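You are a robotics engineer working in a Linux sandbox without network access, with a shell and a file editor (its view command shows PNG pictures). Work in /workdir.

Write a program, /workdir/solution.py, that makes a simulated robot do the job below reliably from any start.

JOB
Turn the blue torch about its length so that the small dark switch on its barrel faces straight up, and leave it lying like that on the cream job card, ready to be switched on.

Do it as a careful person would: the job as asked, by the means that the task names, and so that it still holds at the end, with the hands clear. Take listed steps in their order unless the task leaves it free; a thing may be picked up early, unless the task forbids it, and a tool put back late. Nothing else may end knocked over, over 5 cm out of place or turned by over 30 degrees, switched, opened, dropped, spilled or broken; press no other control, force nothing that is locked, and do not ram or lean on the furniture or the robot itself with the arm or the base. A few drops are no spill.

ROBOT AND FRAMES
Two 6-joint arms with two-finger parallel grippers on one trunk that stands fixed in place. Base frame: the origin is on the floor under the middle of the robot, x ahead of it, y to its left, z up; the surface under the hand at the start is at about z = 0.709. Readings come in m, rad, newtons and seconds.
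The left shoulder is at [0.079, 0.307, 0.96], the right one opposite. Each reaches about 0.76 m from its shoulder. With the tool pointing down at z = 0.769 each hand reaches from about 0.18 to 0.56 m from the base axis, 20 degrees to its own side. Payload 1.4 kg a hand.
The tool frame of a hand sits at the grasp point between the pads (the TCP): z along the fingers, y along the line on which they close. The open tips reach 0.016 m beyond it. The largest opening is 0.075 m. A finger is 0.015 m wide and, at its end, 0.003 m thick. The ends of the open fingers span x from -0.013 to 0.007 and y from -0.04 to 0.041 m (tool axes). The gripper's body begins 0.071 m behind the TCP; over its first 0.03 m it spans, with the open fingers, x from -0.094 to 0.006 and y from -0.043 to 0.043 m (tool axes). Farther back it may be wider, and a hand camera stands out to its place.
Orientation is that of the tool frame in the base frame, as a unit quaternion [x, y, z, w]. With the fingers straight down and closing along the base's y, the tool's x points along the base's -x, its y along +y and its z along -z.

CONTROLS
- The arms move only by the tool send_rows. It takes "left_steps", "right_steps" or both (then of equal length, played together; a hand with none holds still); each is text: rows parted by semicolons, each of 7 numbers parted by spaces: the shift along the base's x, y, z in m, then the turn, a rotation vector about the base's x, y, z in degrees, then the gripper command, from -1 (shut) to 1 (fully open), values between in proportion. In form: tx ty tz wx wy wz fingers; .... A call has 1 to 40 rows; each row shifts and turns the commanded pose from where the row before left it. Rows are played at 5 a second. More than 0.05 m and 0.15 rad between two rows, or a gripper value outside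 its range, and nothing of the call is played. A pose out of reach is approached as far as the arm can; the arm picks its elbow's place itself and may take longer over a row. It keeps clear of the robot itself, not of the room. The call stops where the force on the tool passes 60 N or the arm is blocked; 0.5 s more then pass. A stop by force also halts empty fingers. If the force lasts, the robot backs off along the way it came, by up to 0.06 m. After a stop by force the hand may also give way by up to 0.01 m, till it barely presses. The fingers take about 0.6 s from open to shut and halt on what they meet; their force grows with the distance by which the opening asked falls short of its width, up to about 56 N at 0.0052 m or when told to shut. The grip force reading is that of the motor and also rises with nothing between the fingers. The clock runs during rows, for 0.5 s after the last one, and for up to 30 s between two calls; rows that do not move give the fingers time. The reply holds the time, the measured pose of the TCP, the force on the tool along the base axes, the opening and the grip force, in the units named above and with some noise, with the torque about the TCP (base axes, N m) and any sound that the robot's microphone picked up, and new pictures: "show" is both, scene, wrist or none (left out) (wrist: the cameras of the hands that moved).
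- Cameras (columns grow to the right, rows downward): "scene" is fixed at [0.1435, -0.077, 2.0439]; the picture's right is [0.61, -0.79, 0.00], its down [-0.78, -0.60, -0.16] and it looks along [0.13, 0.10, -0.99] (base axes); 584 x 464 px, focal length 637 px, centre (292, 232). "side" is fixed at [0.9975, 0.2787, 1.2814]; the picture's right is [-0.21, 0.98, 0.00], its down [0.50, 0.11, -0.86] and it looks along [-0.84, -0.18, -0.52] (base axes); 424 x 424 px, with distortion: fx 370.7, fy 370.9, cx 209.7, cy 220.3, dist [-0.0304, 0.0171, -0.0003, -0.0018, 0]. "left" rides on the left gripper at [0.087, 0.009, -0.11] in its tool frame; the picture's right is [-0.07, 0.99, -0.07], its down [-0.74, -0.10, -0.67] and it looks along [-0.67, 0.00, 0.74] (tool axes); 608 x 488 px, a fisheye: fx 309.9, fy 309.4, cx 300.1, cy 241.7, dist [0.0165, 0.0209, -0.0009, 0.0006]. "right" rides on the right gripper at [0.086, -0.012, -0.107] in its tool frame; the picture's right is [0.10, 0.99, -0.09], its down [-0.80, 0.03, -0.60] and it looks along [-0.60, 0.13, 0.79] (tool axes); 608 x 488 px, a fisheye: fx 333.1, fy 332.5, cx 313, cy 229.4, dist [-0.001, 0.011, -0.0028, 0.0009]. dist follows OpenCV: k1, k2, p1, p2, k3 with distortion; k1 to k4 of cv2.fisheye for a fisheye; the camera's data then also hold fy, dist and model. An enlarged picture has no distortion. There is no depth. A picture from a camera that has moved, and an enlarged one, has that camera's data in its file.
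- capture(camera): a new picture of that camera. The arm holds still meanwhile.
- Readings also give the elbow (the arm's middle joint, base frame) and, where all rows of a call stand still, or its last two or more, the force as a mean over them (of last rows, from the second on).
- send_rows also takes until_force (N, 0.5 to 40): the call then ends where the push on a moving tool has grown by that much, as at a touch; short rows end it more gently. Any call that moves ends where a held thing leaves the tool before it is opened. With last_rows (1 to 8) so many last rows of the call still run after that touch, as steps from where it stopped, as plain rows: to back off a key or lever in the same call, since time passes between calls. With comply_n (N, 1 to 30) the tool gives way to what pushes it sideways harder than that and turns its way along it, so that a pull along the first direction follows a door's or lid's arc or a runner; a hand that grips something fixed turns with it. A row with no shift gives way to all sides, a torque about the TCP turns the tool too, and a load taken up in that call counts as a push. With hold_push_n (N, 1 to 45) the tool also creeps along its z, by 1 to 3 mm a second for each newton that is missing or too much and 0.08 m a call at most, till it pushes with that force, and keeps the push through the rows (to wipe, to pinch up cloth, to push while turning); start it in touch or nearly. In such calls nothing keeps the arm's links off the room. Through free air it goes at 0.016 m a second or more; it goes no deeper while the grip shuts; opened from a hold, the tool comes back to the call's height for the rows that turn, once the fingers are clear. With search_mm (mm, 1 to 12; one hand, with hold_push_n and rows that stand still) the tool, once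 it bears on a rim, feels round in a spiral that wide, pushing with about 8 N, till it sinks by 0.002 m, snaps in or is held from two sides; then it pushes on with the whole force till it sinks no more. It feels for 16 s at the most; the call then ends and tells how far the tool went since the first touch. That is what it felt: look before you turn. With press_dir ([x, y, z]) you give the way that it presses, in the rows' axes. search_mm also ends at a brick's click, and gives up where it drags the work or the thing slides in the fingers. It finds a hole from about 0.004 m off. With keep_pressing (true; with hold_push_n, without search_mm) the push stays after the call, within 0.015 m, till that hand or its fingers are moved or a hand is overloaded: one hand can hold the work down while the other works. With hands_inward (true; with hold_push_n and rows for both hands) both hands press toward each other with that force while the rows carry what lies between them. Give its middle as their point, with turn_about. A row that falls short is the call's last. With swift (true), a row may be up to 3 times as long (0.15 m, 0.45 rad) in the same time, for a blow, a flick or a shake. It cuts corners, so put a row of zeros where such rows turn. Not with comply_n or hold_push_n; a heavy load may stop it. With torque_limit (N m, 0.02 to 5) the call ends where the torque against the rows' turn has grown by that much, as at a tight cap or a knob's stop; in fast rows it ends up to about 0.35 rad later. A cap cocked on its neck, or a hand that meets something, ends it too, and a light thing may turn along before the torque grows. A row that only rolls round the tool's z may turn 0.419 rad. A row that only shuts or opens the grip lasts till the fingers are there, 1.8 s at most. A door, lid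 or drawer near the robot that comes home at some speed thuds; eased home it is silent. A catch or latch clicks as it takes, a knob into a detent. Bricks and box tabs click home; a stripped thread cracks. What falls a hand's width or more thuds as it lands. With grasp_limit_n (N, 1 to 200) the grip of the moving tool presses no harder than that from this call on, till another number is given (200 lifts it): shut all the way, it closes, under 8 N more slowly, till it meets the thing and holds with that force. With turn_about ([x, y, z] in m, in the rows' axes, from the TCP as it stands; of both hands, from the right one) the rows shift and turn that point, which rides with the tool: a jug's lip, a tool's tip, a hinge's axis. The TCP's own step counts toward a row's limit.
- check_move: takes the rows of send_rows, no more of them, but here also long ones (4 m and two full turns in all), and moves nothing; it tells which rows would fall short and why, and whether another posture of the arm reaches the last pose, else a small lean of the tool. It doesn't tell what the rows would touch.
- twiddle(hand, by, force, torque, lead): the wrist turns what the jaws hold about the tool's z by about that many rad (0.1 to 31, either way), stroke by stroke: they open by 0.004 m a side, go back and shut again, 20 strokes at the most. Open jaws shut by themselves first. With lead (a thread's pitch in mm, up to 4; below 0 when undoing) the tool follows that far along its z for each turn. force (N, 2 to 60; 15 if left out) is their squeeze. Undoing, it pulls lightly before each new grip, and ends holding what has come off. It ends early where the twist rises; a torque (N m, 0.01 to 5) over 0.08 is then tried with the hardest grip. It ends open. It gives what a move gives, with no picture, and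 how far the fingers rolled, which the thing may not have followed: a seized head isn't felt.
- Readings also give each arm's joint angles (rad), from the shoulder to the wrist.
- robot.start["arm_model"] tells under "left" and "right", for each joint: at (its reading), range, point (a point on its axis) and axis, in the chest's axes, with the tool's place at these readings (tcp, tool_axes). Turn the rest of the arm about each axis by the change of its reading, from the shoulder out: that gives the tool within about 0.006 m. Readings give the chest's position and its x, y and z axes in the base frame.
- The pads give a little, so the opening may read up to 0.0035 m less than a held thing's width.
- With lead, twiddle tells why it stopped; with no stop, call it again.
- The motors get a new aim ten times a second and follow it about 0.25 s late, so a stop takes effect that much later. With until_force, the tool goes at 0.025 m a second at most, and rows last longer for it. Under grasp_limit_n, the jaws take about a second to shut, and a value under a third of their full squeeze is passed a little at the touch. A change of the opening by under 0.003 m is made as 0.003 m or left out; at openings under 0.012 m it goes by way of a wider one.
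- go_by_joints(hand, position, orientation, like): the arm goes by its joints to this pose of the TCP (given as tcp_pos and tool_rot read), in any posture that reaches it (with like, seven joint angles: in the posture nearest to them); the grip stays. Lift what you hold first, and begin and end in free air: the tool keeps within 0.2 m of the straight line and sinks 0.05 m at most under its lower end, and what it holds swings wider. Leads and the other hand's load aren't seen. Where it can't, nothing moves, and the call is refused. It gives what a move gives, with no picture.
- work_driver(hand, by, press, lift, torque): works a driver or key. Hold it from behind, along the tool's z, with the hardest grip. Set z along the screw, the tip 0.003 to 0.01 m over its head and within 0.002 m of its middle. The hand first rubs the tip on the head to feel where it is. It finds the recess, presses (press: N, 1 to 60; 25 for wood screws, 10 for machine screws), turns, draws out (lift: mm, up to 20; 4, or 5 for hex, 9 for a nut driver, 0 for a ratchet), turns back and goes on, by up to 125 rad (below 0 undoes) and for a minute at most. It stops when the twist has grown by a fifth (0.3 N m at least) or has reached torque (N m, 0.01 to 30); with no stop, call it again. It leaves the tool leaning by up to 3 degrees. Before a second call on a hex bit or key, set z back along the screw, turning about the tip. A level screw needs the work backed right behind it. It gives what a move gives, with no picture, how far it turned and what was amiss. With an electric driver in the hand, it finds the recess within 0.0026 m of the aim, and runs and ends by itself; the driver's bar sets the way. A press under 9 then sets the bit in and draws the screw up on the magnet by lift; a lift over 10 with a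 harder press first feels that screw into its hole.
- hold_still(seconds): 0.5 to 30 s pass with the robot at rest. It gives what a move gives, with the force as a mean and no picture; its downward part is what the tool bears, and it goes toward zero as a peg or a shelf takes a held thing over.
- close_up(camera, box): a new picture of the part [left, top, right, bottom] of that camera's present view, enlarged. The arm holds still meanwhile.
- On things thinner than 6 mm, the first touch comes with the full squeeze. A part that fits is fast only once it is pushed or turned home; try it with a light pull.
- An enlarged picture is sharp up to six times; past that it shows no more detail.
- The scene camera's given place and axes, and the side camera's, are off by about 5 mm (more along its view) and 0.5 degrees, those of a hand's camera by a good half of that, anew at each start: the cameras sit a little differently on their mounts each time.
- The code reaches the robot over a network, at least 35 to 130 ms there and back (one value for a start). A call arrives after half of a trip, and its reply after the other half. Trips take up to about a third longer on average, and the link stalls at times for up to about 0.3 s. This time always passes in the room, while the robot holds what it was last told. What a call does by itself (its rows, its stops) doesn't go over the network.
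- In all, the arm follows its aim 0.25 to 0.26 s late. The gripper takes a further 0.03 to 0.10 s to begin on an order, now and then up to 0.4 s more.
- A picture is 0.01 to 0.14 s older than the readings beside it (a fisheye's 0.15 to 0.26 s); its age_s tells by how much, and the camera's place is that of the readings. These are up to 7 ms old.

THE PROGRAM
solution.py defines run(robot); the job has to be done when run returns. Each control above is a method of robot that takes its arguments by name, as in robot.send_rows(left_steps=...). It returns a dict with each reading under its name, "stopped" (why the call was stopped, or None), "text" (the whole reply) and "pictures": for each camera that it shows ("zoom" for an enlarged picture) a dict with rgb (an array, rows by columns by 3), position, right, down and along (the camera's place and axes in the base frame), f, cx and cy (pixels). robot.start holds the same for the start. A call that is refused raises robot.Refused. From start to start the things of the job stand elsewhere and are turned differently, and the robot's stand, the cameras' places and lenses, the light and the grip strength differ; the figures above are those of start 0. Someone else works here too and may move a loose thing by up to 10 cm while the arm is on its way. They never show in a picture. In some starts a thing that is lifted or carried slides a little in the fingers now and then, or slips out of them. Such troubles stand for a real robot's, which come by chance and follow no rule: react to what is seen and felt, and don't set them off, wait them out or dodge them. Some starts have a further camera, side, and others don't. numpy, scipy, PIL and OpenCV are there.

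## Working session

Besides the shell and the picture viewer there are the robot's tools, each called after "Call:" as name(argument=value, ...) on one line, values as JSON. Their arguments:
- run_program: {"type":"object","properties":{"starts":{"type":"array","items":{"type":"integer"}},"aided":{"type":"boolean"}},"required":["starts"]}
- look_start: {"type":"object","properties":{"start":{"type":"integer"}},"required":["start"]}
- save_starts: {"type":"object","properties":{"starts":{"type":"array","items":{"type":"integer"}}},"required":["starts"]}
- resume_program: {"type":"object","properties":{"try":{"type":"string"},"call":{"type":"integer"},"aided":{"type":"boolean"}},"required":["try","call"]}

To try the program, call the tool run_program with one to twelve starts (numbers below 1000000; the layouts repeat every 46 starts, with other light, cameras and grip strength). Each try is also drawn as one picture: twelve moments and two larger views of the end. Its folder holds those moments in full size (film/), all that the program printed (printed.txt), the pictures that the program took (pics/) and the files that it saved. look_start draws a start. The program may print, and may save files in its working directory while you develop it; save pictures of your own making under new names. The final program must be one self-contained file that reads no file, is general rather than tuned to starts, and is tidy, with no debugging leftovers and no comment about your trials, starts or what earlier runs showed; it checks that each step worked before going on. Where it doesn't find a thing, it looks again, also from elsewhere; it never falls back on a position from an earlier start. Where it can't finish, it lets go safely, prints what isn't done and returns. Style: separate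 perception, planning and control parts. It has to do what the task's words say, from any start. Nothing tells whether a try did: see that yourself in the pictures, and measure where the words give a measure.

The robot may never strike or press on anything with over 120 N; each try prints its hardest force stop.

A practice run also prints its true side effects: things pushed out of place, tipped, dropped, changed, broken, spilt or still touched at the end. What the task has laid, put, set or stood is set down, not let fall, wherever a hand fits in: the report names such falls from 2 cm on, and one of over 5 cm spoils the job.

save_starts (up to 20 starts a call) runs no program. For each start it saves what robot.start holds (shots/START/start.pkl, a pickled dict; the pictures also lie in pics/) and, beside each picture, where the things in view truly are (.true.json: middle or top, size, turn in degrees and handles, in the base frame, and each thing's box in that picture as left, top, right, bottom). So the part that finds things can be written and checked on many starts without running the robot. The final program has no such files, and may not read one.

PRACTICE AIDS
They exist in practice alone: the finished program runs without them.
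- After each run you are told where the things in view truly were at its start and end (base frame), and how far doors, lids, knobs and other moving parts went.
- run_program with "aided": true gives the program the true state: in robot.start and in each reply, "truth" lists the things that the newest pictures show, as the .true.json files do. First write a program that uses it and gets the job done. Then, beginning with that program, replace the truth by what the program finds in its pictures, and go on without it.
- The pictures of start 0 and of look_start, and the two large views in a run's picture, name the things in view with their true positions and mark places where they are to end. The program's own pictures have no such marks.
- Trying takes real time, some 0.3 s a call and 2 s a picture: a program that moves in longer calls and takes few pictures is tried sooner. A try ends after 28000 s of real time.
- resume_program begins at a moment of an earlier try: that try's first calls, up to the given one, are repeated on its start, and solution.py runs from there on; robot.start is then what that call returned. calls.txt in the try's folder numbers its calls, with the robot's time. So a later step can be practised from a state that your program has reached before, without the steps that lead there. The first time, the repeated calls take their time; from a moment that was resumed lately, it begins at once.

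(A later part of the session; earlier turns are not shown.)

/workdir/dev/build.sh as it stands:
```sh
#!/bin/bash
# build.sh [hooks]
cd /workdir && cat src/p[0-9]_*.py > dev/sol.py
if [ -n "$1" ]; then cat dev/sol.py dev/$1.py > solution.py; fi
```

```bash
cd /workdir; cat src/p2_*.py
```

```text
# ======================================================================
# Planning
# ======================================================================

# The torch rests on one of ten flats, and the switch sits over the edge between two of them. With the switch
# straight up the torch stands on an edge, and it stays there only if it is chocked: its heel, the lowest point of
# the head, stands on the bench hard by the card, and the head leans a little on the card's edge.
FLAT = 36 * DEG
BEST_REST = -FLAT / 2
HEEL = np.array([-0.26, 0, -0.132])
CHOCK_LEAN = 2 * DEG
CHOCK_TAIL_LIFT = 1 * DEG
CHOCK_CROSSINGS = np.array([20, 27, 34]) * DEG
CHOCK_RUN_UP = 0.014
MOST_CHOCKS = 24
MOST_CARD_DRIFT = np.array([0.03, 18 * DEG])
MOST_LEAN = 27 * DEG
CARRY_HEIGHT = RIM_HEIGHT + 0.013
TURN_HEIGHT = 0.02

# Balls that cover the hand above its fingers, in the tool frame: (x, y, z, radius). The first is the camera.
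HAND_BALLS = np.array([
    (0.09, 0, -0.125, 0.02), (0.04, 0, -0.13, 0.012), (-0.044, 0, -0.165, 0.055), (-0.044, 0, -0.24, 0.045),
    (-0.09, 0.04, -0.08, 0.02), (-0.09, -0.04, -0.08, 0.02), (-0.005, 0.04, -0.08, 0.018),
    (-0.005, -0.04, -0.08, 0.018), (-0.04, 0, -0.04, 0.02)])
SPINE = np.outer(np.array([0.08, 0.24, 0.5, 0.97]) - 0.5, X)
OPEN_TIPS = np.array([(0, 0.04, TIP_REACH), (0, -0.04, TIP_REACH)])


@dataclass(frozen=True)
class Part:
    """Where to hold the torch. Station and radius are in torch lengths; depths are of the fingertips past its axis."""
    station: float
    radius: float
    depth: float
    least_depth: float


WAIST = Part(0.46, 0.092, 0.0105, 0.003)
TAIL = Part(SWITCH_SPAN[1] + 0.1, 0.092, 0.0105, 0.003)
HEAD = Part(0.17, 0.132, 0.009, -0.005)


@dataclass
class Placement:
    """pose is the torch's. A chocked torch crosses one of the card's four edges; any other lies on a flat."""
    pose: np.ndarray
    cost: float
    edge: int | None = None


@dataclass
class Grasp:
    """pose is the hand's, in the torch's level frame; onward is the best placement that the grasp allows."""
    part: Part
    lean: float
    depth: float
    pose: np.ndarray
    cost: float
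    onward: Placement


class History:
    """What has been tried so far, and how far that has pushed the card (x, y, yaw)."""

    def __init__(self):
        self.failed_grasps, self.chocks = Counter(), Counter()
        self.card_drift = np.zeros(3)
        self.laid_down = False


def hinge(shortfall):
    return np.maximum(shortfall, 0)


def nearest_rest(roll):
    return BEST_REST + np.round((roll - BEST_REST) / FLAT) * FLAT


def grid(*choices):
    return [column.ravel() for column in np.meshgrid(*choices, indexing="ij")]


def line(start, end, stride):
    """Poses at most stride metres and 3 * stride rad apart on the straight way to end, without start."""
    rotation = Rotation.from_matrix(end[:3, :3] @ start[:3, :3].T).as_rotvec()
    stretch = end[:3, 3] - start[:3, 3]
    share = np.linspace(0, 1, int(max(norm(stretch), norm(rotation) / 3) / stride) + 2)[1:]
    poses = turn(unit(rotation), share * norm(rotation)) @ start
    poses[:, :3, 3] = start[:3, 3] + np.outer(share, stretch)
    return poses


def upward(pose):
    """The way up in the plane of a hand's fingers."""
    across = pose[..., :3, 1]
    return unit(Z - across * across[..., 2:])


def raised(pose, height):
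    return shift(*np.moveaxis(upward(pose) * height, -1, 0)) @ pose


def hover(pose):
    """Where the hand's camera sees the whole torch that the hand holds at pose."""
    return raised(pose, 0.055) @ shift(z=-0.025)


class Planner:
    """Chooses poses for one arm. Poses are true ones; joint angles are as the arm reads them."""

    def __init__(self, arm, survey, history):
        self.arm, self.survey, self.history = arm, survey, history
        self.sign = SIDES[arm.side]
        self.obstacles = None
        self.random = np.random.default_rng(0)

    def joints_for(self, pose):
        return self.arm.solve(pose) - self.survey.joint_offsets(self.arm.side)

    def pose_at(self, joints):
        return self.arm.pose(joints + self.survey.joint_offsets(self.arm.side))

    def slack(self, pose):
        joints = self.arm.solve(pose)
        return np.minimum(self.arm.slack(joints - self.survey.joint_offsets(self.arm.side)),
                          self.arm.slack(joints) + 0.15)

    def room(self, pose):
        """Least distance of the hand from the bench and the robot itself."""
        centres = apply(pose, HAND_BALLS[:, :3])
        x, y, z = np.moveaxis(centres, -1, 0)
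        base = self.arm.points[0]
        beam = np.maximum(x - base[0] - 0.095, z - self.arm.points[1, 2] + 0.095)
        shoulder = np.hypot(x - base[0], y - base[1]) - 0.07
        return (np.min([z - self.survey.bench, beam, shoulder, x - base[0]], axis=0) - HAND_BALLS[:, 3]).min(-1)

    def clearance(self, pose):
        """Least distance of the hand from what may stand on the bench."""
        return (self.obstacles.distance(apply(pose, HAND_BALLS[:, :3])) - HAND_BALLS[:, 3]).min(-1)

    def free_air(self, pose):
        """Least distance of hand and open fingers from anything, wherever on the bench the torch may lie."""
        tips = apply(pose, OPEN_TIPS)
        under_tips = np.minimum(self.obstacles.distance(tips), tips[..., 2] - self.survey.bench - 0.06)
        return np.min([self.room(pose), self.clearance(pose), under_tips.min(-1)], axis=0)

    def effort(self, pose):
        """Cost of working at a pose and above it; infinite where the arm can't."""
        slack = np.min([self.slack(stop) for stop in (pose, hover(pose), shift(z=CARRY_HEIGHT) @ pose)], axis=0)
        room = np.minimum(self.room(pose), self.room(hover(pose)))
        cost = 6 * hinge(0.25 - slack) + 120 * hinge(0.015 - self.clearance(pose)) + 100 * hinge(0.025 - room)
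        return np.where((slack > 0.015) & (room > 0.006), cost, np.inf)

    def route(self, start, end):
        """Joint waypoints on a short curve to end that keeps clear of things."""
        if self.obstacles is None:
            return [end]
        bulges = self.random.normal(size=(200, 6)) * np.outer(np.linspace(0, 1, 200), [0.1, 0.4, 0.4, 0.4, 0.1, 0])
        share = np.linspace(0, 1, 25)[:, None, None]
        joints = start + share * (end - start) + 4 * share * (1 - share) * bulges
        danger = 300 * hinge(0.045 - self.free_air(self.pose_at(joints))) + 100 * hinge(0.03 - self.arm.slack(joints))
        costs = (norm(np.diff(joints, axis=0)) * (1 + danger[1:] ** 2)).sum(0)
        return joints[1:, costs.argmin()]

    def _inward(self, pose):
        return unit((self.arm.points[0] - pose[:3, 3]) * [1, 1, 0])

    def way_down(self, pose):
        """The direction in which to aim the soft arm so that it presses straight down when it meets the bench."""
        return unit(0.6 * self._inward(pose) - Z)

    def way_up(self, pose):
        """Poses that take the fingers off the torch, drawn back toward the shoulder where the arm is too short."""
        pulls = shift(*np.outer(self._inward(pose), np.arange(0, 0.04, 0.004)))
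        options = pulls @ np.array([raised(pose, 0.03), hover(pose)])[:, None]
        return options[[0, 1], np.minimum(self.slack(options), 0).argmax(1)]

    def _about_base(self, radius, bearing, height, pitch, lean=0.0, spin=0.0):
        base = shift(*self.arm.points[0, :2]) @ turn(Z, bearing) @ shift(radius, 0, height)
        return base @ turn(Y, -pitch) @ turn(X, lean) @ turn(Z, spin) @ FINGERS_DOWN

    def lookouts(self):
        """High postures near the shoulder from which the hand's camera sweeps the bench; the first is for parking."""
        radius, bearing, rise, pitch = np.transpose([
            (0.21, 23, 0.04, 0), (0.3, -25, 0.1, 30), (0.25, -35, 0.06, 8), (0.26, -65, 0.08, 15)])
        height = self.arm.points[1, 2] + rise
        return self.arm.solve(self._about_base(radius, self.sign * bearing * DEG, height, pitch * DEG))

    def viewpoint(self, card, torch, earlier, least_height):
        """Joint angles, unlike the earlier ones, at which the hand's camera sees the card and if it can the torch."""
        toward = angle_about(Z, X, card.centre - self.arm.points[0])
        low = [0.2, toward - 0.6, self.survey.bench + least_height, -0.2, -0.55, -1.5]
        high = [0.6, toward + 0.6, self.survey.bench + 0.32, 1.0, 0.55, 1.5]
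        poses = self._about_base(*self.random.uniform(low, high, (20000, 6)).T)
        outward = self.sign * poses[:, 1, 3]
        safe = (self.slack(poses) > 0.12) & (self.free_air(poses) > 0.04) & (outward > -0.12) & (outward < 0.38)
        poses = np.concatenate([poses[safe], self.pose_at(self.lookouts())])
        joints = self.joints_for(poses)
        novelty = np.min([norm(joints - other) for other in earlier], axis=0)
        framing = 12 * np.minimum(self._view_margin(poses, card.landmarks()), least_height)
        framing += 0.5 * (self._view_margin(poses, torch.landmarks()) > 0.12)
        return joints[np.argmax(np.minimum(novelty, 1.5) + framing - 4 * norm(poses[:, :3, 3] - card.centre))]

    @staticmethod
    def _view_margin(poses, points):
        """Least angle by which points stay inside the hand camera's picture and clear of the gripper."""
        x, y, z = np.moveaxis(unit(apply(np.linalg.inv(poses), points) - HAND_BALLS[0, :3]), -1, 0)
        down, aside = np.arctan2(-x, z), abs(np.arcsin(y))
        past_gripper = np.maximum(0.6 - down, aside - 0.75 * down + 0.1)
        return np.min([down + 0.02, 0.8 - aside, past_gripper], axis=0).min(-1)

    def lies_open(self, torch, card):
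        """Whether no tray's wall can be in the fingers' way."""
        barrel = torch.axis_points([WAIST.station, TAIL.station])
        return card.margin(barrel).min() > 0 or self.obstacles.free_radius(barrel).min() > 0.04

    def grasps(self, torch, card):
        """Grasps from which the torch can be put down again, best first.

        Leaning by half a flat at taking and the other way at putting down rolls the torch on by one flat.
        Beside a wall only upright fingers fit round the barrel, and only leaning ones get at the head.
        """
        if self.lies_open(torch, card):
            barrel_costs, head_costs = (0, 0.3), (14, 14)
        else:
            barrel_costs, head_costs = (0, 22), (26, 14)
        flip, pitch = grid([0, np.pi], np.arange(-10, 56, 4) * DEG)
        grasps = []
        for lean in (0, -FLAT / 2, FLAT / 2):
            switch_at_finger = abs(np.cos(torch.roll - lean)) < np.sin(42 * DEG)
            for part, part_costs in ((TAIL if switch_at_finger else WAIST, barrel_costs), (HEAD, head_costs)):
                depth = part.depth - 0.01 * abs(lean)
                poses = (shift((part.station - 0.5) * torch.length) @ turn(X, lean) @ turn(Z, flip) @ turn(Y, -pitch)
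                         @ FINGERS_DOWN @ shift(z=depth / np.cos(pitch) - TIP_REACH))
                costs = self.effort(torch.level_pose() @ poses) + flip / 2 + abs(pitch - 18 * DEG)
                costs += part_costs[lean != 0] + 5 * self.history.failed_grasps[part, lean]
                for pose, cost in zip(poses[np.isfinite(costs)], costs[np.isfinite(costs)]):
                    for onward in self.placements(turn(X, -torch.roll) @ pose, torch, card, 1):
                        grasps.append(Grasp(part, lean, depth, pose, cost + onward.cost, onward))
        return sorted(grasps, key=lambda grasp: grasp.cost)

    def placements(self, hold, torch, card, count):
        """So many of the best ways to put the torch down. hold is the hand's pose in the torch's frame."""
        upright = -angle_about(X, Z, -hold[:3, 2])
        options = [self._rests(upright, torch, card)]
        if abs(upright) < FLAT / 3 and self.history.laid_down and self.history.chocks.total() < MOST_CHOCKS:
            options.append(self._chocks(torch, card))
        poses, costs, edges = map(np.concatenate, zip(*options))
        swing = abs(angle_about(Z, torch.pose()[:3, 0], poses[:, :3, 0]))
        costs += np.where(swing < 100 * DEG, 0.3 * swing, np.inf) + 25 * norm((poses[:, :3, 3] - card.centre)[:, :2])
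        costs += self.effort(poses @ hold)
        costs += 300 * hinge(0.025 - self.obstacles.free_radius(apply(poses, SPINE * torch.length))).sum(-1)
        return [Placement(poses[i], costs[i], edges[i]) for i in np.argsort(costs)[:count] if np.isfinite(costs[i])]

    @staticmethod
    def _rests(upright, torch, card):
        """Poses on a flat: on the card or, for the other arm to go on from, between the arms."""
        rests = nearest_rest(upright) + FLAT * np.array([-1, 0, 1])
        along, aside = grid(np.array([-0.22, -0.15, -0.09, -0.04, 0.05]) * torch.length, [0, -0.02, 0.02])
        roll, swing = grid(rests[abs(rests - upright) < MOST_LEAN], np.arange(-90, 91, 10) * DEG)
        heading = turn(Z, torch.yaw + swing)
        on_card = shift(*card.centre) @ heading @ shift(along, aside)[:, None]
        between_arms = shift(*grid([0.35, 0.5], [-0.08, -0.02]), card.centre[2])[:, None] @ heading
        poses = (np.concatenate([on_card, between_arms]) @ shift(z=RESTING_HEIGHT * torch.length)
                 @ turn(Y, RESTING_PITCH) @ turn(X, roll))
        overhang = hinge(0.012 - card.margin(apply(poses, SPINE * torch.length)))
        costs = 20 + np.minimum(overhang @ [10, 150, 900, 100], 40) + 12 * abs(wrap(roll - BEST_REST)) / FLAT
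        return poses.reshape(-1, 4, 4), costs.ravel(), np.full(costs.size, None)

    def _chocks(self, torch, card):
        """Poses with the switch up, the heel at an edge of the card and the barrel over the card."""
        edge, way, crossing, along = grid(range(4), [-1, 1], CHOCK_CROSSINGS, [-0.025, -0.012, 0, 0.012])
        heel = HEEL * torch.length
        across = -card.size[edge % 2] / 2 - heel[0] * np.sin(crossing)
        poses = (card.pose() @ turn(Z, edge * np.pi / 2) @ shift(across, way * along, RESTING_HEIGHT * torch.length)
                 @ turn(Z, way * (np.pi / 2 - crossing)) @ turn(Y, RESTING_PITCH)
                 @ turn(Y, -CHOCK_TAIL_LIFT, heel) @ turn(X, way * CHOCK_LEAN, heel))
        from_corner = card.size[1 - edge % 2] / 2 - abs(along + heel[0] * np.cos(crossing))
        drift = self.history.card_drift
        drifted = np.column_stack([card.inward(edge)[:, :2] @ drift[:2], way * drift[2]]) / MOST_CARD_DRIFT
        costs = drifted @ [3, 2] + 0.3 * np.array([self.history.chocks[self.arm.side, index] for index in edge])
        costs += 100 * abs(across)
        return poses, np.where((from_corner > 0.01) & (drifted.max(1) < 1), costs, np.inf), edge
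```

```bash
cd /workdir; cat src/p3_*.py; cat src/p4_*.py
```

```text
# ======================================================================
# Control
# ======================================================================

GRIP_FORCE = 40
JOINT_FRICTION = np.array([0.1, 0.65, 0.4, 0.2, 0.25, 0.15]) * DEG
JOINT_STIFFNESS = np.array([80, 80, 80, 10, 10, 10])
FRICTION_ONSET = 0.6 * DEG
TRIM_GAIN = 0.6
MOST_TRIM = 3.5 * DEG
CREEP_STEP = 0.004
DRAG_STEP = 0.0015
DRAG_FORCE = 3


class Setback(Exception):
    """A step did not work; the job looks again and retries."""


class Hand:
    """Moves one arm.

    Its soft joints stop short of their aim. So each is aimed ahead in the way it is heading,
    and a trim takes up what the tool still misses its goal by.
    """

    def __init__(self, robot, planner):
        self.robot, self.planner = robot, planner
        self.arm, self.side = planner.arm, planner.arm.side
        self.opening, self.heading = FULL_OPENING, np.zeros(6)
        self._read(robot.start)
        self._aim_where_it_is()

    @property
    def pose(self):
        return self.planner.pose_at(self.joints)

    @property
    def miss(self):
        return (self.planner.pose_at(self.goal) - self.pose)[:3, 3]

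    def _read(self, reply):
        rotation = Rotation.from_quat(reply[f"{self.side}_tool_rot"])
        self.joints = self.arm.solve(make_pose(reply[f"{self.side}_tcp_pos"], rotation))
        self.width = reply[f"{self.side}_grip_width"]

    def _aim_where_it_is(self):
        self.goal, self.trim = self.joints, np.zeros(6)
        self.aim = self.arm.pose(self.joints + JOINT_FRICTION * self.heading)

    def _rows(self, aims):
        aims = np.array([self.aim, *aims])
        rotations = Rotation.from_matrix(aims[:, :3, :3])
        turns = (rotations[1:] * rotations[:-1].inv()).as_rotvec(degrees=True)
        fingers = np.full(len(turns), 2 * self.opening / FULL_OPENING - 1)
        rows = np.column_stack([np.diff(aims[:, :3, 3], axis=0), turns, fingers])
        return {f"{self.side}_steps": "; ".join(" ".join(f"{value:.6f}" for value in row) for row in rows)}

    def _send(self, aims, **options):
        for first in range(0, len(aims), 40):
            batch = aims[first:first + 40]
            reply = self.robot.send_rows(**self._rows(batch), **options)
            self._read(reply)
            self.aim = batch[-1]
            if reply["stopped"]:
                self.heading = np.zeros(6)
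                self._aim_where_it_is()
                raise Setback(f"the {self.side} arm stopped: {reply['stopped']}")

    def _follow(self, waypoints, pace, trim):
        """Ease through joint waypoints at about pace rad a row while the trim changes to the given one."""
        waypoints = np.vstack([self.goal, waypoints])
        distance = np.append(0, np.cumsum(abs(np.diff(waypoints, axis=0)).max(1) + 1e-6))
        aims = [self.aim]
        for share in np.sin(np.linspace(0, np.pi / 2, int(distance[-1] / pace) + 3)[1:]) ** 2:
            joints = np.array([np.interp(share * distance[-1], distance, angles) for angles in waypoints.T])
            self.heading = np.clip(self.heading + (joints - self.goal) / FRICTION_ONSET, -1, 1)
            self.goal = joints
            ahead = JOINT_FRICTION * self.heading + self.trim + share * (trim - self.trim)
            aims.extend(line(aims[-1], self.arm.pose(np.clip(joints + ahead, *self.arm.limits.T)), 0.045))
        self.trim = trim
        self._send([*aims[1:], aims[-1]])

    def can_reach(self, poses):
        reply = self.robot.check_move(**self._rows(self.arm.pose(self.planner.joints_for(np.array(poses)))))
        return f"{self.side} hand would fall short" not in reply

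    def travel(self, joints):
        self._follow(self.planner.route(self.goal, joints), 0.085, np.zeros(6))
        miss = norm(self.miss)
        self._aim_where_it_is()
        if miss > 0.05:
            raise Setback(f"the {self.side} arm did not get where it was sent")

    def glide(self, *poses):
        poses = np.array(poses)
        if self.planner.slack(poses).min() < -0.05:
            raise Setback(f"the {self.side} arm can't follow its path")
        trim = self.trim + TRIM_GAIN * np.linalg.pinv(self.arm.jacobian(self.goal)) @ self.miss
        self._follow(self.planner.joints_for(poses), 0.04, np.clip(trim, -MOST_TRIM, MOST_TRIM))

    def settle(self, pose, tolerance):
        """Go to a pose till the miss along each of the tool's axes is within tolerance."""
        for _ in range(6):
            self.glide(pose)
            if (abs(self.miss @ pose[:3, :3]) < tolerance).all():
                return

    def creep(self, pose, direction):
        """Go to a pose along a direction in short steps; gives the distance left where something holds the hand up."""
        def left():
            return (pose - self.pose)[:3, 3] @ direction

        def strain():
            return (self.aim - self.arm.pose(self.joints + JOINT_FRICTION * self.heading))[:3, 3] @ direction

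        reach = norm((pose[:3, 3] - self.arm.points[0])[:2])
        asked, strains = left(), [strain()]
        for _ in range(int(asked / CREEP_STEP) + 6):
            asked = max(asked - CREEP_STEP, 0)
            self.glide(shift(*(-asked * direction)) @ pose)
            held_up = left() - asked > 0.002 and strain() - np.median(strains) > 0.004 + 0.03 * reach ** 2
            if held_up or left() < 0.0015:
                break
            strains.append(strain())
        return left()

    def drag(self, start, end, point):
        """Press a point of the load, given in the tool frame, on the bench and slide it along."""
        way = unit((end - start)[:3, 3])
        trim = self.trim + DRAG_FORCE * (0.3 * way - Z) @ self.arm.jacobian(self.goal, point) / JOINT_STIFFNESS
        for pose in [start, *line(start, end, DRAG_STEP)]:
            self._follow([self.planner.joints_for(pose)], 0.04, trim)
            lag = apply(pose - self.pose, point[None])[0]
            if (end - pose)[:3, 3] @ way + lag @ way < 0:
                break
            error = self.planner.joints_for(shift(z=-lag[2]) @ pose) - self.joints
            trim = np.clip(trim + TRIM_GAIN * error, -2 * MOST_TRIM, 2 * MOST_TRIM)

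    def relax(self):
        """Stop pressing on whatever the hand touches."""
        self.goal, self.heading = self.joints, np.zeros(6)
        self._follow([self.goal], 0.04, np.zeros(6))

    def open_to(self, opening):
        self.opening = min(opening, FULL_OPENING)
        self._send([self.aim] * 2)

    def shut(self):
        self.opening = 0.0
        self._send([self.aim] * 4, grasp_limit_n=GRIP_FORCE)


# ======================================================================
# The job
# ======================================================================

SURVEY_VIEWS = 6
MOST_ROUNDS = MOST_CHOCKS + 20
ROLL_TOLERANCE = FLAT / 4
SETTLING_TIME = 20


class Job:
    def __init__(self, robot):
        self.robot = robot
        arms = {side: Arm(robot.start, side) for side in SIDES}
        self.survey = Survey(arms, min(arm.tool[2, 3] for arm in arms.values()) - 0.22)
        self.history = History()
        self.hands = {side: Hand(robot, Planner(arm, self.survey, self.history)) for side, arm in arms.items()}
        self.fixed_cameras = [camera for camera in ("scene", "side") if camera in robot.start["pictures"]]
        self.calibrated = set()
        self.hand = self.hands["right"]
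        self.torch = self.card = self.overview = None
        self.switch_seen = False

    # ---- looking

    def view(self, camera, reply=None):
        picture = (reply or self.robot.capture(camera=camera))["pictures"][camera]
        view = View(camera, picture, self.hands[camera].joints if camera in SIDES else None)
        view.pose = self.survey.camera_pose(view)
        return view

    def park(self):
        for hand in self.hands.values():
            if abs(hand.joints - hand.planner.lookouts()[0]).max() > 0.1:
                hand.travel(hand.planner.lookouts()[0])

    def look_around(self):
        """Views from the fixed cameras, then from one lookout after another."""
        self.park()
        self.overview = self.view("scene")
        yield self.overview
        yield from map(self.view, self.fixed_cameras[1:])
        for hand in sorted(self.hands.values(), key=lambda hand: hand.side not in self.calibrated):
            for lookout in hand.planner.lookouts():
                hand.travel(lookout)
                yield from map(self.view, [hand.side, "scene"])
            self.park()

    def first_look(self):
        """Find card, torch and obstacles well enough to choose an arm."""
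        for side in SIDES:
            self.survey.add(self.view(side, self.robot.start))
        for count, view in enumerate(self.look_around(), 1):
            self.survey.add(view)
            cameras = {seen.camera for seen in self.survey.views_of("card")}
            if count >= len(self.fixed_cameras) and len(cameras) >= 2 and self.survey.thing("torch"):
                break
        if not (self.survey.thing("card") and self.survey.thing("torch")):
            raise Setback("torch and card were not both found")
        self.adopt_survey()
        self.park()

    def look_again(self):
        torch_seen = card_seen = self.switch_seen = False
        for view in self.look_around():
            torch_seen = self.switch_seen or self.spot_torch(view) or torch_seen
            card_seen = card_seen or self.spot_card(view)
            if torch_seen and card_seen and (self.switch_seen or not self.switch_up()):
                break
        if not (torch_seen and card_seen):
            raise Setback(f"the {'card' if torch_seen else 'torch'} is not to be seen")
        self.map_obstacles()
        self.park()

    def calibrate(self, hand):
        """Learn where this hand truly is from views of the card in several postures."""
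        earlier, good = [hand.joints], 0
        while good < SURVEY_VIEWS and len(earlier) <= 2 * SURVEY_VIEWS:
            card, torch = self.survey.thing("card"), self.survey.thing("torch")
            earlier.append(hand.planner.viewpoint(card, torch, earlier, 0.11 if good else 0.16))
            hand.travel(earlier[-1])
            view = self.view(hand.side)
            self.survey.add(view)
            if view in self.survey.views_of("card"):
                good += 1
            else:
                self.survey.add(self.view("scene"))
        if good < SURVEY_VIEWS / 2:
            raise Setback(f"the {hand.side} hand's camera did not see the card")
        self.calibrated.add(hand.side)
        if len(self.calibrated) == 1:
            self.adopt_survey()
        else:
            self.look_again()

    def adopt_survey(self):
        self.card = self.survey.thing("card")
        self.note_torch(self.survey.thing("torch"), self.survey.views_of("torch"))
        self.map_obstacles()

    def map_obstacles(self):
        self.overview.pose = self.survey.camera_pose(self.overview)
        obstacles = Obstacles(self.overview, self.card, self.torch)
        for hand in self.hands.values():
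            hand.planner.obstacles = obstacles

    def note_torch(self, torch, views):
        """Take a new torch pose. A switch that doesn't show is where it was reckoned to be, or else underneath."""
        evidence = sum(switch_evidence(view, torch) for view in views)
        roll = switch_roll(evidence)
        self.switch_seen = roll is not None
        if roll is None:
            roll = self.torch.roll if self.torch else nearest_rest(np.angle(evidence @ np.exp(1j * ROLLS)))
            if np.interp(wrap(roll), ROLLS, evidence) < -0.3:
                roll = BEST_REST + np.copysign(4 * FLAT, wrap(roll - BEST_REST))
        self.torch = replace(torch, roll=wrap(roll))

    def spot_torch(self, view):
        """Find the lying torch in a view; tells whether it was there."""
        torch = track_torch(view, self.torch) if view.camera in self.calibrated else None
        torch = torch or find_torch(view, self.survey.bench, self.survey.length)
        if torch:
            eye = view.pose[:3, 3]
            lowest = self.survey.bench + RESTING_HEIGHT * torch.length
            height = np.clip(torch.centre[2], lowest - 0.003, lowest + RIM_HEIGHT)
            centre = eye + (torch.centre - eye) * (height - eye[2]) / (torch.centre[2] - eye[2])
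            self.note_torch(torch, [view])
            self.torch = replace(self.torch, centre=centre)
        return torch is not None

    def spot_card(self, view):
        """Find the card in a view; tells whether it was there. Small shifts count as the robot's own doing."""
        corners, whole = find_card(view, self.survey.bench, self.card.size, 0.08)
        found = corners is not None and norm(corners.mean(0) - self.card.centre) < 0.25
        found = found and (whole or view.camera in self.fixed_cameras)
        if found and self.card.margin(corners).min() < -0.012:
            self.card = replace(Card.between(corners), size=self.card.size)
        elif view.camera in self.calibrated and (card := track_card(view, self.card)):
            self.history.card_drift += [*(card.centre - self.card.centre)[:2], card.yaw - self.card.yaw]
            self.card, found = card, True
        return found

    def watch_load(self, hold):
        """Look whether the torch has slid in the fingers or the card has moved; gives the hold as it is now."""
        self.torch = reckoned = Torch.at(self.hand.pose @ np.linalg.inv(hold), self.torch.length)
        self.check_grip()
        view = self.view(self.hand.side)
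        end_on = abs(unit(view.pose[:3, 3] - reckoned.centre) @ reckoned.pose()[:3, 0]) > np.cos(15 * DEG)
        if not end_on and (torch := track_torch(view, reckoned, 0.7)):
            self.note_torch(torch, [view])
        if not self.spot_card(view):
            any(self.spot_card(self.view(camera)) for camera in self.fixed_cameras)
        return hold if self.torch.is_near(reckoned, 0.007) else np.linalg.solve(self.torch.pose(), self.hand.pose)

    def on_card(self):
        return self.history.laid_down and self.card.margin(self.torch.axis_points([0.45, 0.7])).min() > 0

    def switch_up(self):
        return abs(self.torch.roll) < ROLL_TOLERANCE

    def at_best_rest(self):
        centred = self.on_card() and self.card.margin(self.torch.axis_points([0.3])).min() > 0.015
        return centred and abs(self.torch.roll - BEST_REST) < ROLL_TOLERANCE

    # ---- handling

    def choose_hand(self):
        def cost(hand):
            grasps = hand.planner.grasps(self.torch, self.card)
            if not grasps:
                return 1000 + norm(self.torch.centre - hand.arm.points[1])
            return grasps[0].cost + 2 * (hand.side not in self.calibrated)

        while True:
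            hand = min(self.hands.values(), key=cost)
            if hand is not self.hand:
                self.park()
                self.hand = hand
            if hand.side in self.calibrated:
                return
            self.calibrate(hand)

    def choose_grasp(self):
        for grasp in self.hand.planner.grasps(self.torch, self.card):
            pose = self.torch.level_pose() @ grasp.pose
            if self.hand.can_reach([hover(pose), pose]):
                return grasp
        raise Setback("no grasp on the torch is within reach")

    def choose_placement(self, hold, height):
        for placement in self.hand.planner.placements(hold, self.torch, self.card, 60):
            way = line(self.torch.pose(), shift(z=height) @ placement.pose, 0.03) @ hold
            if self.hand.planner.slack(way).min() > -0.02 and self.hand.can_reach([*way, placement.pose @ hold]):
                return placement, way
        raise Setback("no place for the torch is within reach")

    def hover_over_torch(self):
        """Gives a grasp once the hand, from just above it, sees the torch lie as the grasp assumes."""
        for _ in range(4):
            grasp, expected = self.choose_grasp(), self.torch
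            self.hand.travel(self.hand.planner.joints_for(hover(expected.level_pose() @ grasp.pose)))
            if not self.spot_torch(self.view(self.hand.side)):
                break
            if self.torch.is_near(expected, 0.012):
                return grasp
        raise Setback("the torch is no longer where it was")

    def pick(self):
        """Gives the hand's pose in the frame of the torch that it now holds."""
        hand, grasp, failures = self.hand, self.hover_over_torch(), self.history.failed_grasps
        kind, diameter = (grasp.part, grasp.lean), 2 * grasp.part.radius * self.torch.length
        roomy = hand.planner.lies_open(self.torch, self.card) and failures[kind] % 2 == 0
        hand.open_to(diameter + (0.012 if roomy else 0.003))
        clear = grasp.depth + diameter / 2
        hand.settle(raised(self.torch.level_pose() @ grasp.pose, clear + 0.012), (0.004, 0.002, 0.004))
        expected = self.torch
        if not self.spot_torch(self.view(hand.side)) or norm(self.torch.centre - expected.centre) > 0.01:
            raise Setback("the torch is not under the fingers")

        aside = 0.0025 * (0, 1, -1)[failures[kind] % 3]
        pose = self.torch.level_pose() @ grasp.pose @ shift(y=aside)
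        failures[kind] += 1
        hand.settle(raised(pose, clear + 0.002), (0.004, 0.0008, 0.004))
        if grasp.depth - hand.creep(pose, -upward(pose)) < grasp.part.least_depth:
            raise Setback("the fingers did not get down round the torch")
        hand.shut()
        if not 0.85 < hand.width / diameter < 1.05:
            self.unclasp()
            raise Setback("the fingers did not close on the torch")
        failures[kind] -= 1
        if self.on_card():
            self.torch = replace(self.torch, pitch=RESTING_PITCH, roll=nearest_rest(self.torch.roll))
        return np.linalg.solve(self.torch.pose(), hand.pose)

    def holding(self):
        return self.hand.opening == 0 and self.hand.width > 0.1 * self.torch.length

    def check_grip(self):
        if not self.holding():
            raise Setback("the torch has left the fingers")

    def carry(self, hold):
        """Bring the torch over its placement; gives the placement and the hold."""
        hand = self.hand
        height = TURN_HEIGHT if self.on_card() else CARRY_HEIGHT
        level = self.survey.bench + RESTING_HEIGHT * self.torch.length + height
        hand.settle(shift(z=np.clip(level - self.torch.centre[2], 0.01, height)) @ hand.pose, 0.003)
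        hold = self.watch_load(hold)
        for _ in range(4):
            placement, way = self.choose_placement(hold, height)
            card, carried = self.card, hold
            for pose in way:
                hand.glide(pose)
                self.check_grip()
            hold = self.watch_load(hold)
            if norm(self.card.landmarks() - card.landmarks()).max() < 0.008 and abs(hold - carried).max() < 0.1:
                return replace(placement, pose=self.card.pose() @ np.linalg.solve(card.pose(), placement.pose)), hold
        return placement, hold

    def lay(self, placement, hold):
        above = shift(z=0.007) @ placement.pose @ hold
        down = self.hand.planner.way_down(above)
        if self.hand.creep(above, -Z) < 0.002 and self.hand.creep(shift(*0.04 * down) @ above, down) < 0.002:
            raise Setback("the torch did not come down on the card")

    def chock(self, placement, hold, level):
        """Stand the torch's heel on the bench beside the card and slide it up against the card's edge."""
        self.history.chocks[self.hand.side, placement.edge] += 1
        end = shift(z=level - self.survey.bench) @ placement.pose @ hold
        start = shift(*-CHOCK_RUN_UP * self.card.inward(placement.edge)) @ end
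        self.hand.glide(shift(z=TURN_HEIGHT) @ start)
        self.hand.creep(shift(z=0.001) @ start, -Z)
        self.hand.drag(start, end, apply(np.linalg.inv(hold), HEEL[None] * self.torch.length)[0])

    def put_down(self, hold):
        level = self.torch.centre[2] - RESTING_HEIGHT * self.torch.length
        placement, hold = self.carry(hold)
        if placement.edge is None:
            self.lay(placement, hold)
        else:
            self.chock(placement, hold, min(level, self.survey.bench + 0.008))
        self.torch = Torch.at(self.hand.pose @ np.linalg.inv(hold), self.torch.length)
        self.history.laid_down = True
        self.unclasp()
        self.withdraw()
        view = self.view(self.hand.side)
        self.spot_card(view)
        if not self.spot_torch(view):
            raise Setback("the torch did not stay where it was put")

    def unclasp(self):
        self.hand.relax()
        self.hand.open_to(self.hand.width + 0.022)

    def withdraw(self):
        """Set down what the hand still holds, and lift it clear with open fingers."""
        hand = self.hand
        if self.holding():
            hand.creep(shift(z=self.survey.bench - hand.pose[2, 3]) @ hand.pose, -Z)
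            self.unclasp()
        if hand.opening < FULL_OPENING:
            hand.glide(*hand.planner.way_up(hand.pose))
            hand.open_to(FULL_OPENING)

    def do(self):
        """Gives None when the job is seen to be done, else what is missing."""
        in_view = False
        for _ in range(MOST_ROUNDS):
            try:
                if not self.torch:
                    self.first_look()
                elif not in_view:
                    self.withdraw()
                    if self.switch_up():
                        self.robot.hold_still(seconds=SETTLING_TIME)
                    self.look_again()
                    if self.on_card() and self.switch_seen and self.switch_up():
                        return None
                self.choose_hand()
                if self.at_best_rest() and self.choose_grasp().onward.edge is None:
                    break
                self.put_down(self.pick())
                in_view = self.on_card() and not self.switch_up()
            except (Setback, self.robot.Refused) as setback:
                print(f"Trying again: {setback}.")
                in_view = False
        with suppress(Setback, self.robot.Refused):
            self.withdraw()
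            self.park()
        return "the switch does not face straight up" if self.on_card() else "the torch is not lying on the card"


def run(robot):
    problem = Job(robot).do()
    print(f"Not done: {problem}." if problem else "The torch lies on the card with its switch straight up.")
```

```bash
cd /workdir/dev && ./build.sh && python -c "import sol" && python -m pyflakes sol.py 2>&1 | head; cat t_plan.py; cat p.sh; cat t_views.py; cat data.py; cat x_chock.py | sed -n '/^MOST_ROUNDS = min/,$p'
```

```text
python3.13: No module named pyflakes
import sys,time
from sol import *
from data import load
O=[]
for s in range(36):
    d,T=load(s);t=T['torch'];c=T['job card']
    arms={h:Arm(d,h) for h in SIDES};sv=Survey(arms,c['centre'][2]);L=t['size'][0]/1.012
    card=Card(np.array(c['centre']),c['yaw']*DEG,np.array(c['size'][:2]))
    to=Torch(np.array(t['centre'])-[0,0,.002],(t['yaw']+180)*DEG,3*DEG,L,(18-t['tilt'])*DEG)
    t0=time.time();ob=Obstacles(View('scene',d['pictures']['scene']),card,to);line_=f'{s:2d}'
    H=(ob.field==0).sum(2)-1;im=cv2.applyColorMap(np.uint8(np.sqrt(H/27)*255),cv2.COLORMAP_VIRIDIS);im=cv2.resize(im,None,fx=2,fy=2,interpolation=0)
    px=lambda P:np.int32((P-ob.corner)[:,1::-1]/ob.CELL*2)
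    cv2.polylines(im,[px(card.landmarks())],True,(255,255,255));cv2.polylines(im,[px(to.landmarks())],True,(255,255,255),2)
    B=[]
    for h in SIDES:
        P=Planner(arms[h],sv);P.obstacles=ob;gs=P.grasps(to,card,Counter())
        if gs:B.append((gs[0].cost,h,P,gs[0]))
    if not B: print(s,'none');continue
    _,h,P,G_=min(B);g=G_.pose;hold=turn(X,-to.roll)@g;pc,ps=P.placements(hold,to,card);e=Torch.at(ps[0],L);G=to.level_pose()@g;H_=ps[0]@hold
    cv2.polylines(im,[px(e.landmarks())],True,(0,0,255) if h=='right' else (0,255,0),1)
    a,b=P.lookouts()[0],P.joints_for(hover(G));R=P.route(a,b);fa=P.free_air(P.pose_at(R)).min();f0=P.free_air(P.pose_at(np.linspace(a,b,25))).min()
    line_+=f" {h[0]} {G_.cost:4.1f} @{G_.part.station:.2f} p{np.arcsin(g[0,2])/DEG:3.0f}{'f' if g[0,0]>0 else ' '} l{G_.lean/DEG:3.0f} sw{wrap(e.yaw-to.yaw)/DEG:3.0f} m{np.round(card.margin(e.axis_points([.24,.97])).min()*1e3):3.0f} o{norm((e.centre-card.centre)[:2])*1e3:2.0f} sl{P.slack(G):.2f} {P.slack(H_):.2f} cl{P.clearance(G)*1e3:3.0f}{P.clearance(H_)*1e3:3.0f} {'open' if P.lies_open(to,card) else ''} air {f0*1e3:.0f} {fa*1e3:.0f} t{time.time()-t0:.0f}"
    print(line_);im=im[::-1,::-1].copy();cv2.putText(im,str(s),(3,14),0,.5,(255,255,255));O.append(im)
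cv2.imwrite('c.png',np.vstack([np.hstack(O[i:i+6]) for i in range(0,36,6)]))
#!/bin/bash
grep -v '^ *$' /workdir/runs/$1_start$2/printed.txt | grep -Ev "${3:-^  add}" | sed 's/  */ /g' | cut -c1-170
import sys,pickle
from viz import *
def views(run):
    L=pickle.load(open(f'/workdir/runs/{run}/log.pkl','rb'));out=[]
    for d in L['views']:
        v=View(d['camera'],d['picture'],d['joints']);v.pose=d['pose'];out.append((v,d))
    return L,out
if __name__=='__main__':
    T=[]
    for a in sys.argv[1:]:
        run,idx=a.split(':');L,V=views(run)
        for i in map(int,idx.split(',')):
            v,d=V[i];e=Torch(**d['torch']);DEBUG.clear();t=track_torch(v,e)
            f,sc=DEBUG[-1] if DEBUG else (None,0)
            print(run,i,d['by'],t is not None,round(sc,2),f and np.round((f.centre-e.centre)*1e3,1),f and round((f.yaw-e.yaw)/DEG,1),f and round((f.pitch-e.pitch)/DEG,1))
            T.append(tile(d['picture']['rgb'],v,e.centre,.11,f,None,f'{run} v{i} {sc:.2f}',size=400))
    save(T,min(4,len(T)),'c.png')
import pickle,json,glob
import numpy as np
def load(s):
    d=pickle.load(open(f'/workdir/shots/{s}/start.pkl','rb'));T={}
    for f in glob.glob(f'/workdir/shots/{s}/pics/*.true.json'):
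        for t in json.load(open(f))['things']: T[t['name']]=t
    return d,T
MOST_ROUNDS = min(MOST_ROUNDS, _OPT.get('rounds', 6))

def _tilt(): return _S['truth']['torch']['tilt']
def _cardt(): T = _S['truth']['job card']; return np.array([*T['centre'][:2], T['yaw'] / 1e3])
def _run(robot):
    job = Job(robot); print(job.do()); hand = job.hand; rng = np.random.default_rng(int(job.survey.bench * 1e5))
    def grasp_at(lean):
        pose = shift((WAIST.station - .5) * job.torch.length) @ turn(X, lean) @ turn(Y, -6 * DEG) @ FINGERS_DOWN @ shift(z=.0085 - TIP_REACH)
        return Grasp(WAIST, lean, .0085, pose, 0)
    def go(pose): hand._follow(hand.planner.joints_for(pose[None]), .04, hand.trim)
    def F(): return np.array(_S['reply'][hand.side + '_ft_force'])
    for n in range(36):
        sg = (1, -1)[n // 3 % 2]; phi = rng.choice([18, 25, 33]) * DEG; th = rng.uniform(0, 1.8); mode = n % 3; up = rng.choice([.3, 1.]); extra = rng.choice([0, 2])
        lean = np.copysign(FLAT / 2, job.torch.roll) if abs(_tilt() - 18) > 9 else 0
        job.choose_grasp = lambda: grasp_at(lean)
        try: hold = job.pick()
        except Setback as e: print('TT', e); job.withdraw(); job.look_again(); continue
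        L = job.torch.length
        hold = np.linalg.solve(replace(job.torch, roll=lean).pose(), hand.pose); z0 = job.torch.centre[2]; p0 = job.torch.pitch
        hand.settle(shift(z=.02) @ hand.pose, .003)
        job.torch = Torch.at(hand.pose @ np.linalg.inv(hold), L); t = track_torch(job.view(hand.side), job.torch)
        if not t or norm(t.landmarks() - job.torch.landmarks()).max() > .005:
            print('TT slid'); job.withdraw(); job.look_again(); continue
        card = job.card; cy = wrap(2 * card.yaw) / 2
        nrm = sg * turn(Z, cy)[:3, 1]; e = turn(Z, cy)[:3, 0]; ax = turn(Z, cy + sg * phi)[:3, 0]
        V = card.centre - nrm * (card.size[1] / 2 + .005) - e * .035
        place = Torch(np.append((V + ax * .26 * L)[:2], z0), cy + sg * phi, p0 - up * DEG, L, -sg * th * DEG).pose()
        def now(): return Torch.at(hand.pose @ np.linalg.inv(hold), L)
        def dist(): return (apply(hand.pose @ np.linalg.inv(hold), np.array([[-.26 * L, 0, -.132 * L]]))[0] - V) @ nrm * 1e3 - 5
        hand.glide(*line(hand.pose, shift(z=.01) @ place @ hold, .02))
        want = shift(z=.006) @ place @ hold; g = want.copy()
        for _ in range(3):
            hand.glide(g); g[:3, :3] = Rotation.from_rotvec(.7 * Rotation.from_matrix(want[:3, :3] @ hand.pose[:3, :3].T).as_rotvec()).as_matrix() @ g[:3, :3]
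        hand.glide(g)
        job.torch = now(); v = job.view(hand.side); t = track_torch(v, job.torch); cam = t and switch_roll(switch_evidence(v, t)); cam = (cam - job.torch.roll) / DEG if cam else np.nan
        down = hand.planner.way_down(hand.pose); zs = [hand.pose[2, 3]]; F0 = F()
        for k in range(16):
            g = shift(*(down * .0015)) @ g; go(g); zs.append(hand.pose[2, 3])
            if k >= 3 and zs[-3] - zs[-1] < .0009: break
        for k in range(extra): g = shift(*(down * .001)) @ g; go(g)
        F1 = F() - F0; r1 = -sg * now().roll / DEG; z1 = hand.pose[2, 3]
        for k in range(20):
            g = shift(*(nrm * .0015)) @ g; go(g)
            if dist() > 3: break
        F2 = F() - F0; r2 = -sg * now().roll / DEG; d2 = dist(); z2 = hand.pose[2, 3]
        if mode or F2[2] > 10:
            hand.heading *= 0; hand.goal = hand.joints; hand._send([hand.arm.pose(hand.joints + hand.trim)] * 3)
        if mode == 2:
            for f in (8, 2): hand._send([hand.aim] * 3, grasp_limit_n=f)
        t0, r3, dc, d3, z3, F3, pit = _tilt(), -sg * now().roll / DEG, _cardt() - _S['c0'] if 'c0' in _S else np.zeros(3), dist(), hand.pose[2, 3], F() - F0, (p0 - now().pitch) / DEG
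        before = hand.pose; hand.open_to(hand.width + .012); ts = [_tilt()]; jump = (hand.pose - before)[:3, 3]
        if abs(ts[-1] - 18) < 12: robot.hold_still(seconds=30); ts.append(_tilt())
        job.withdraw(); v = job.view(hand.side); job.torch = Torch.at(place, L); job.spot_torch(v); job.spot_card(v); ts.append(_tilt()); _S['c0'] = _cardt()
        print(f'TT {n} s{sg:+d} m{mode} phi {phi / DEG:.0f} th {r1:.1f} {r2:.1f} {r3:.1f} cam {r3 - sg * cam:.1f} up {pit:.1f} Fz {F1[2]:.0f} {F2[2]:.0f} {F3[2]:.0f} z {(z2 - z1) * 1e3:.1f} {(z3 - z1) * 1e3:.1f} d {d2:.1f} {d3:.1f} card {dc[:2] @ nrm[:2] * 1e3:.0f} jump {jump @ nrm * 1e3:.1f} true {sg * (t0 - 18)} ->', [sg * (t - 18) for t in ts])
    job.withdraw()
```

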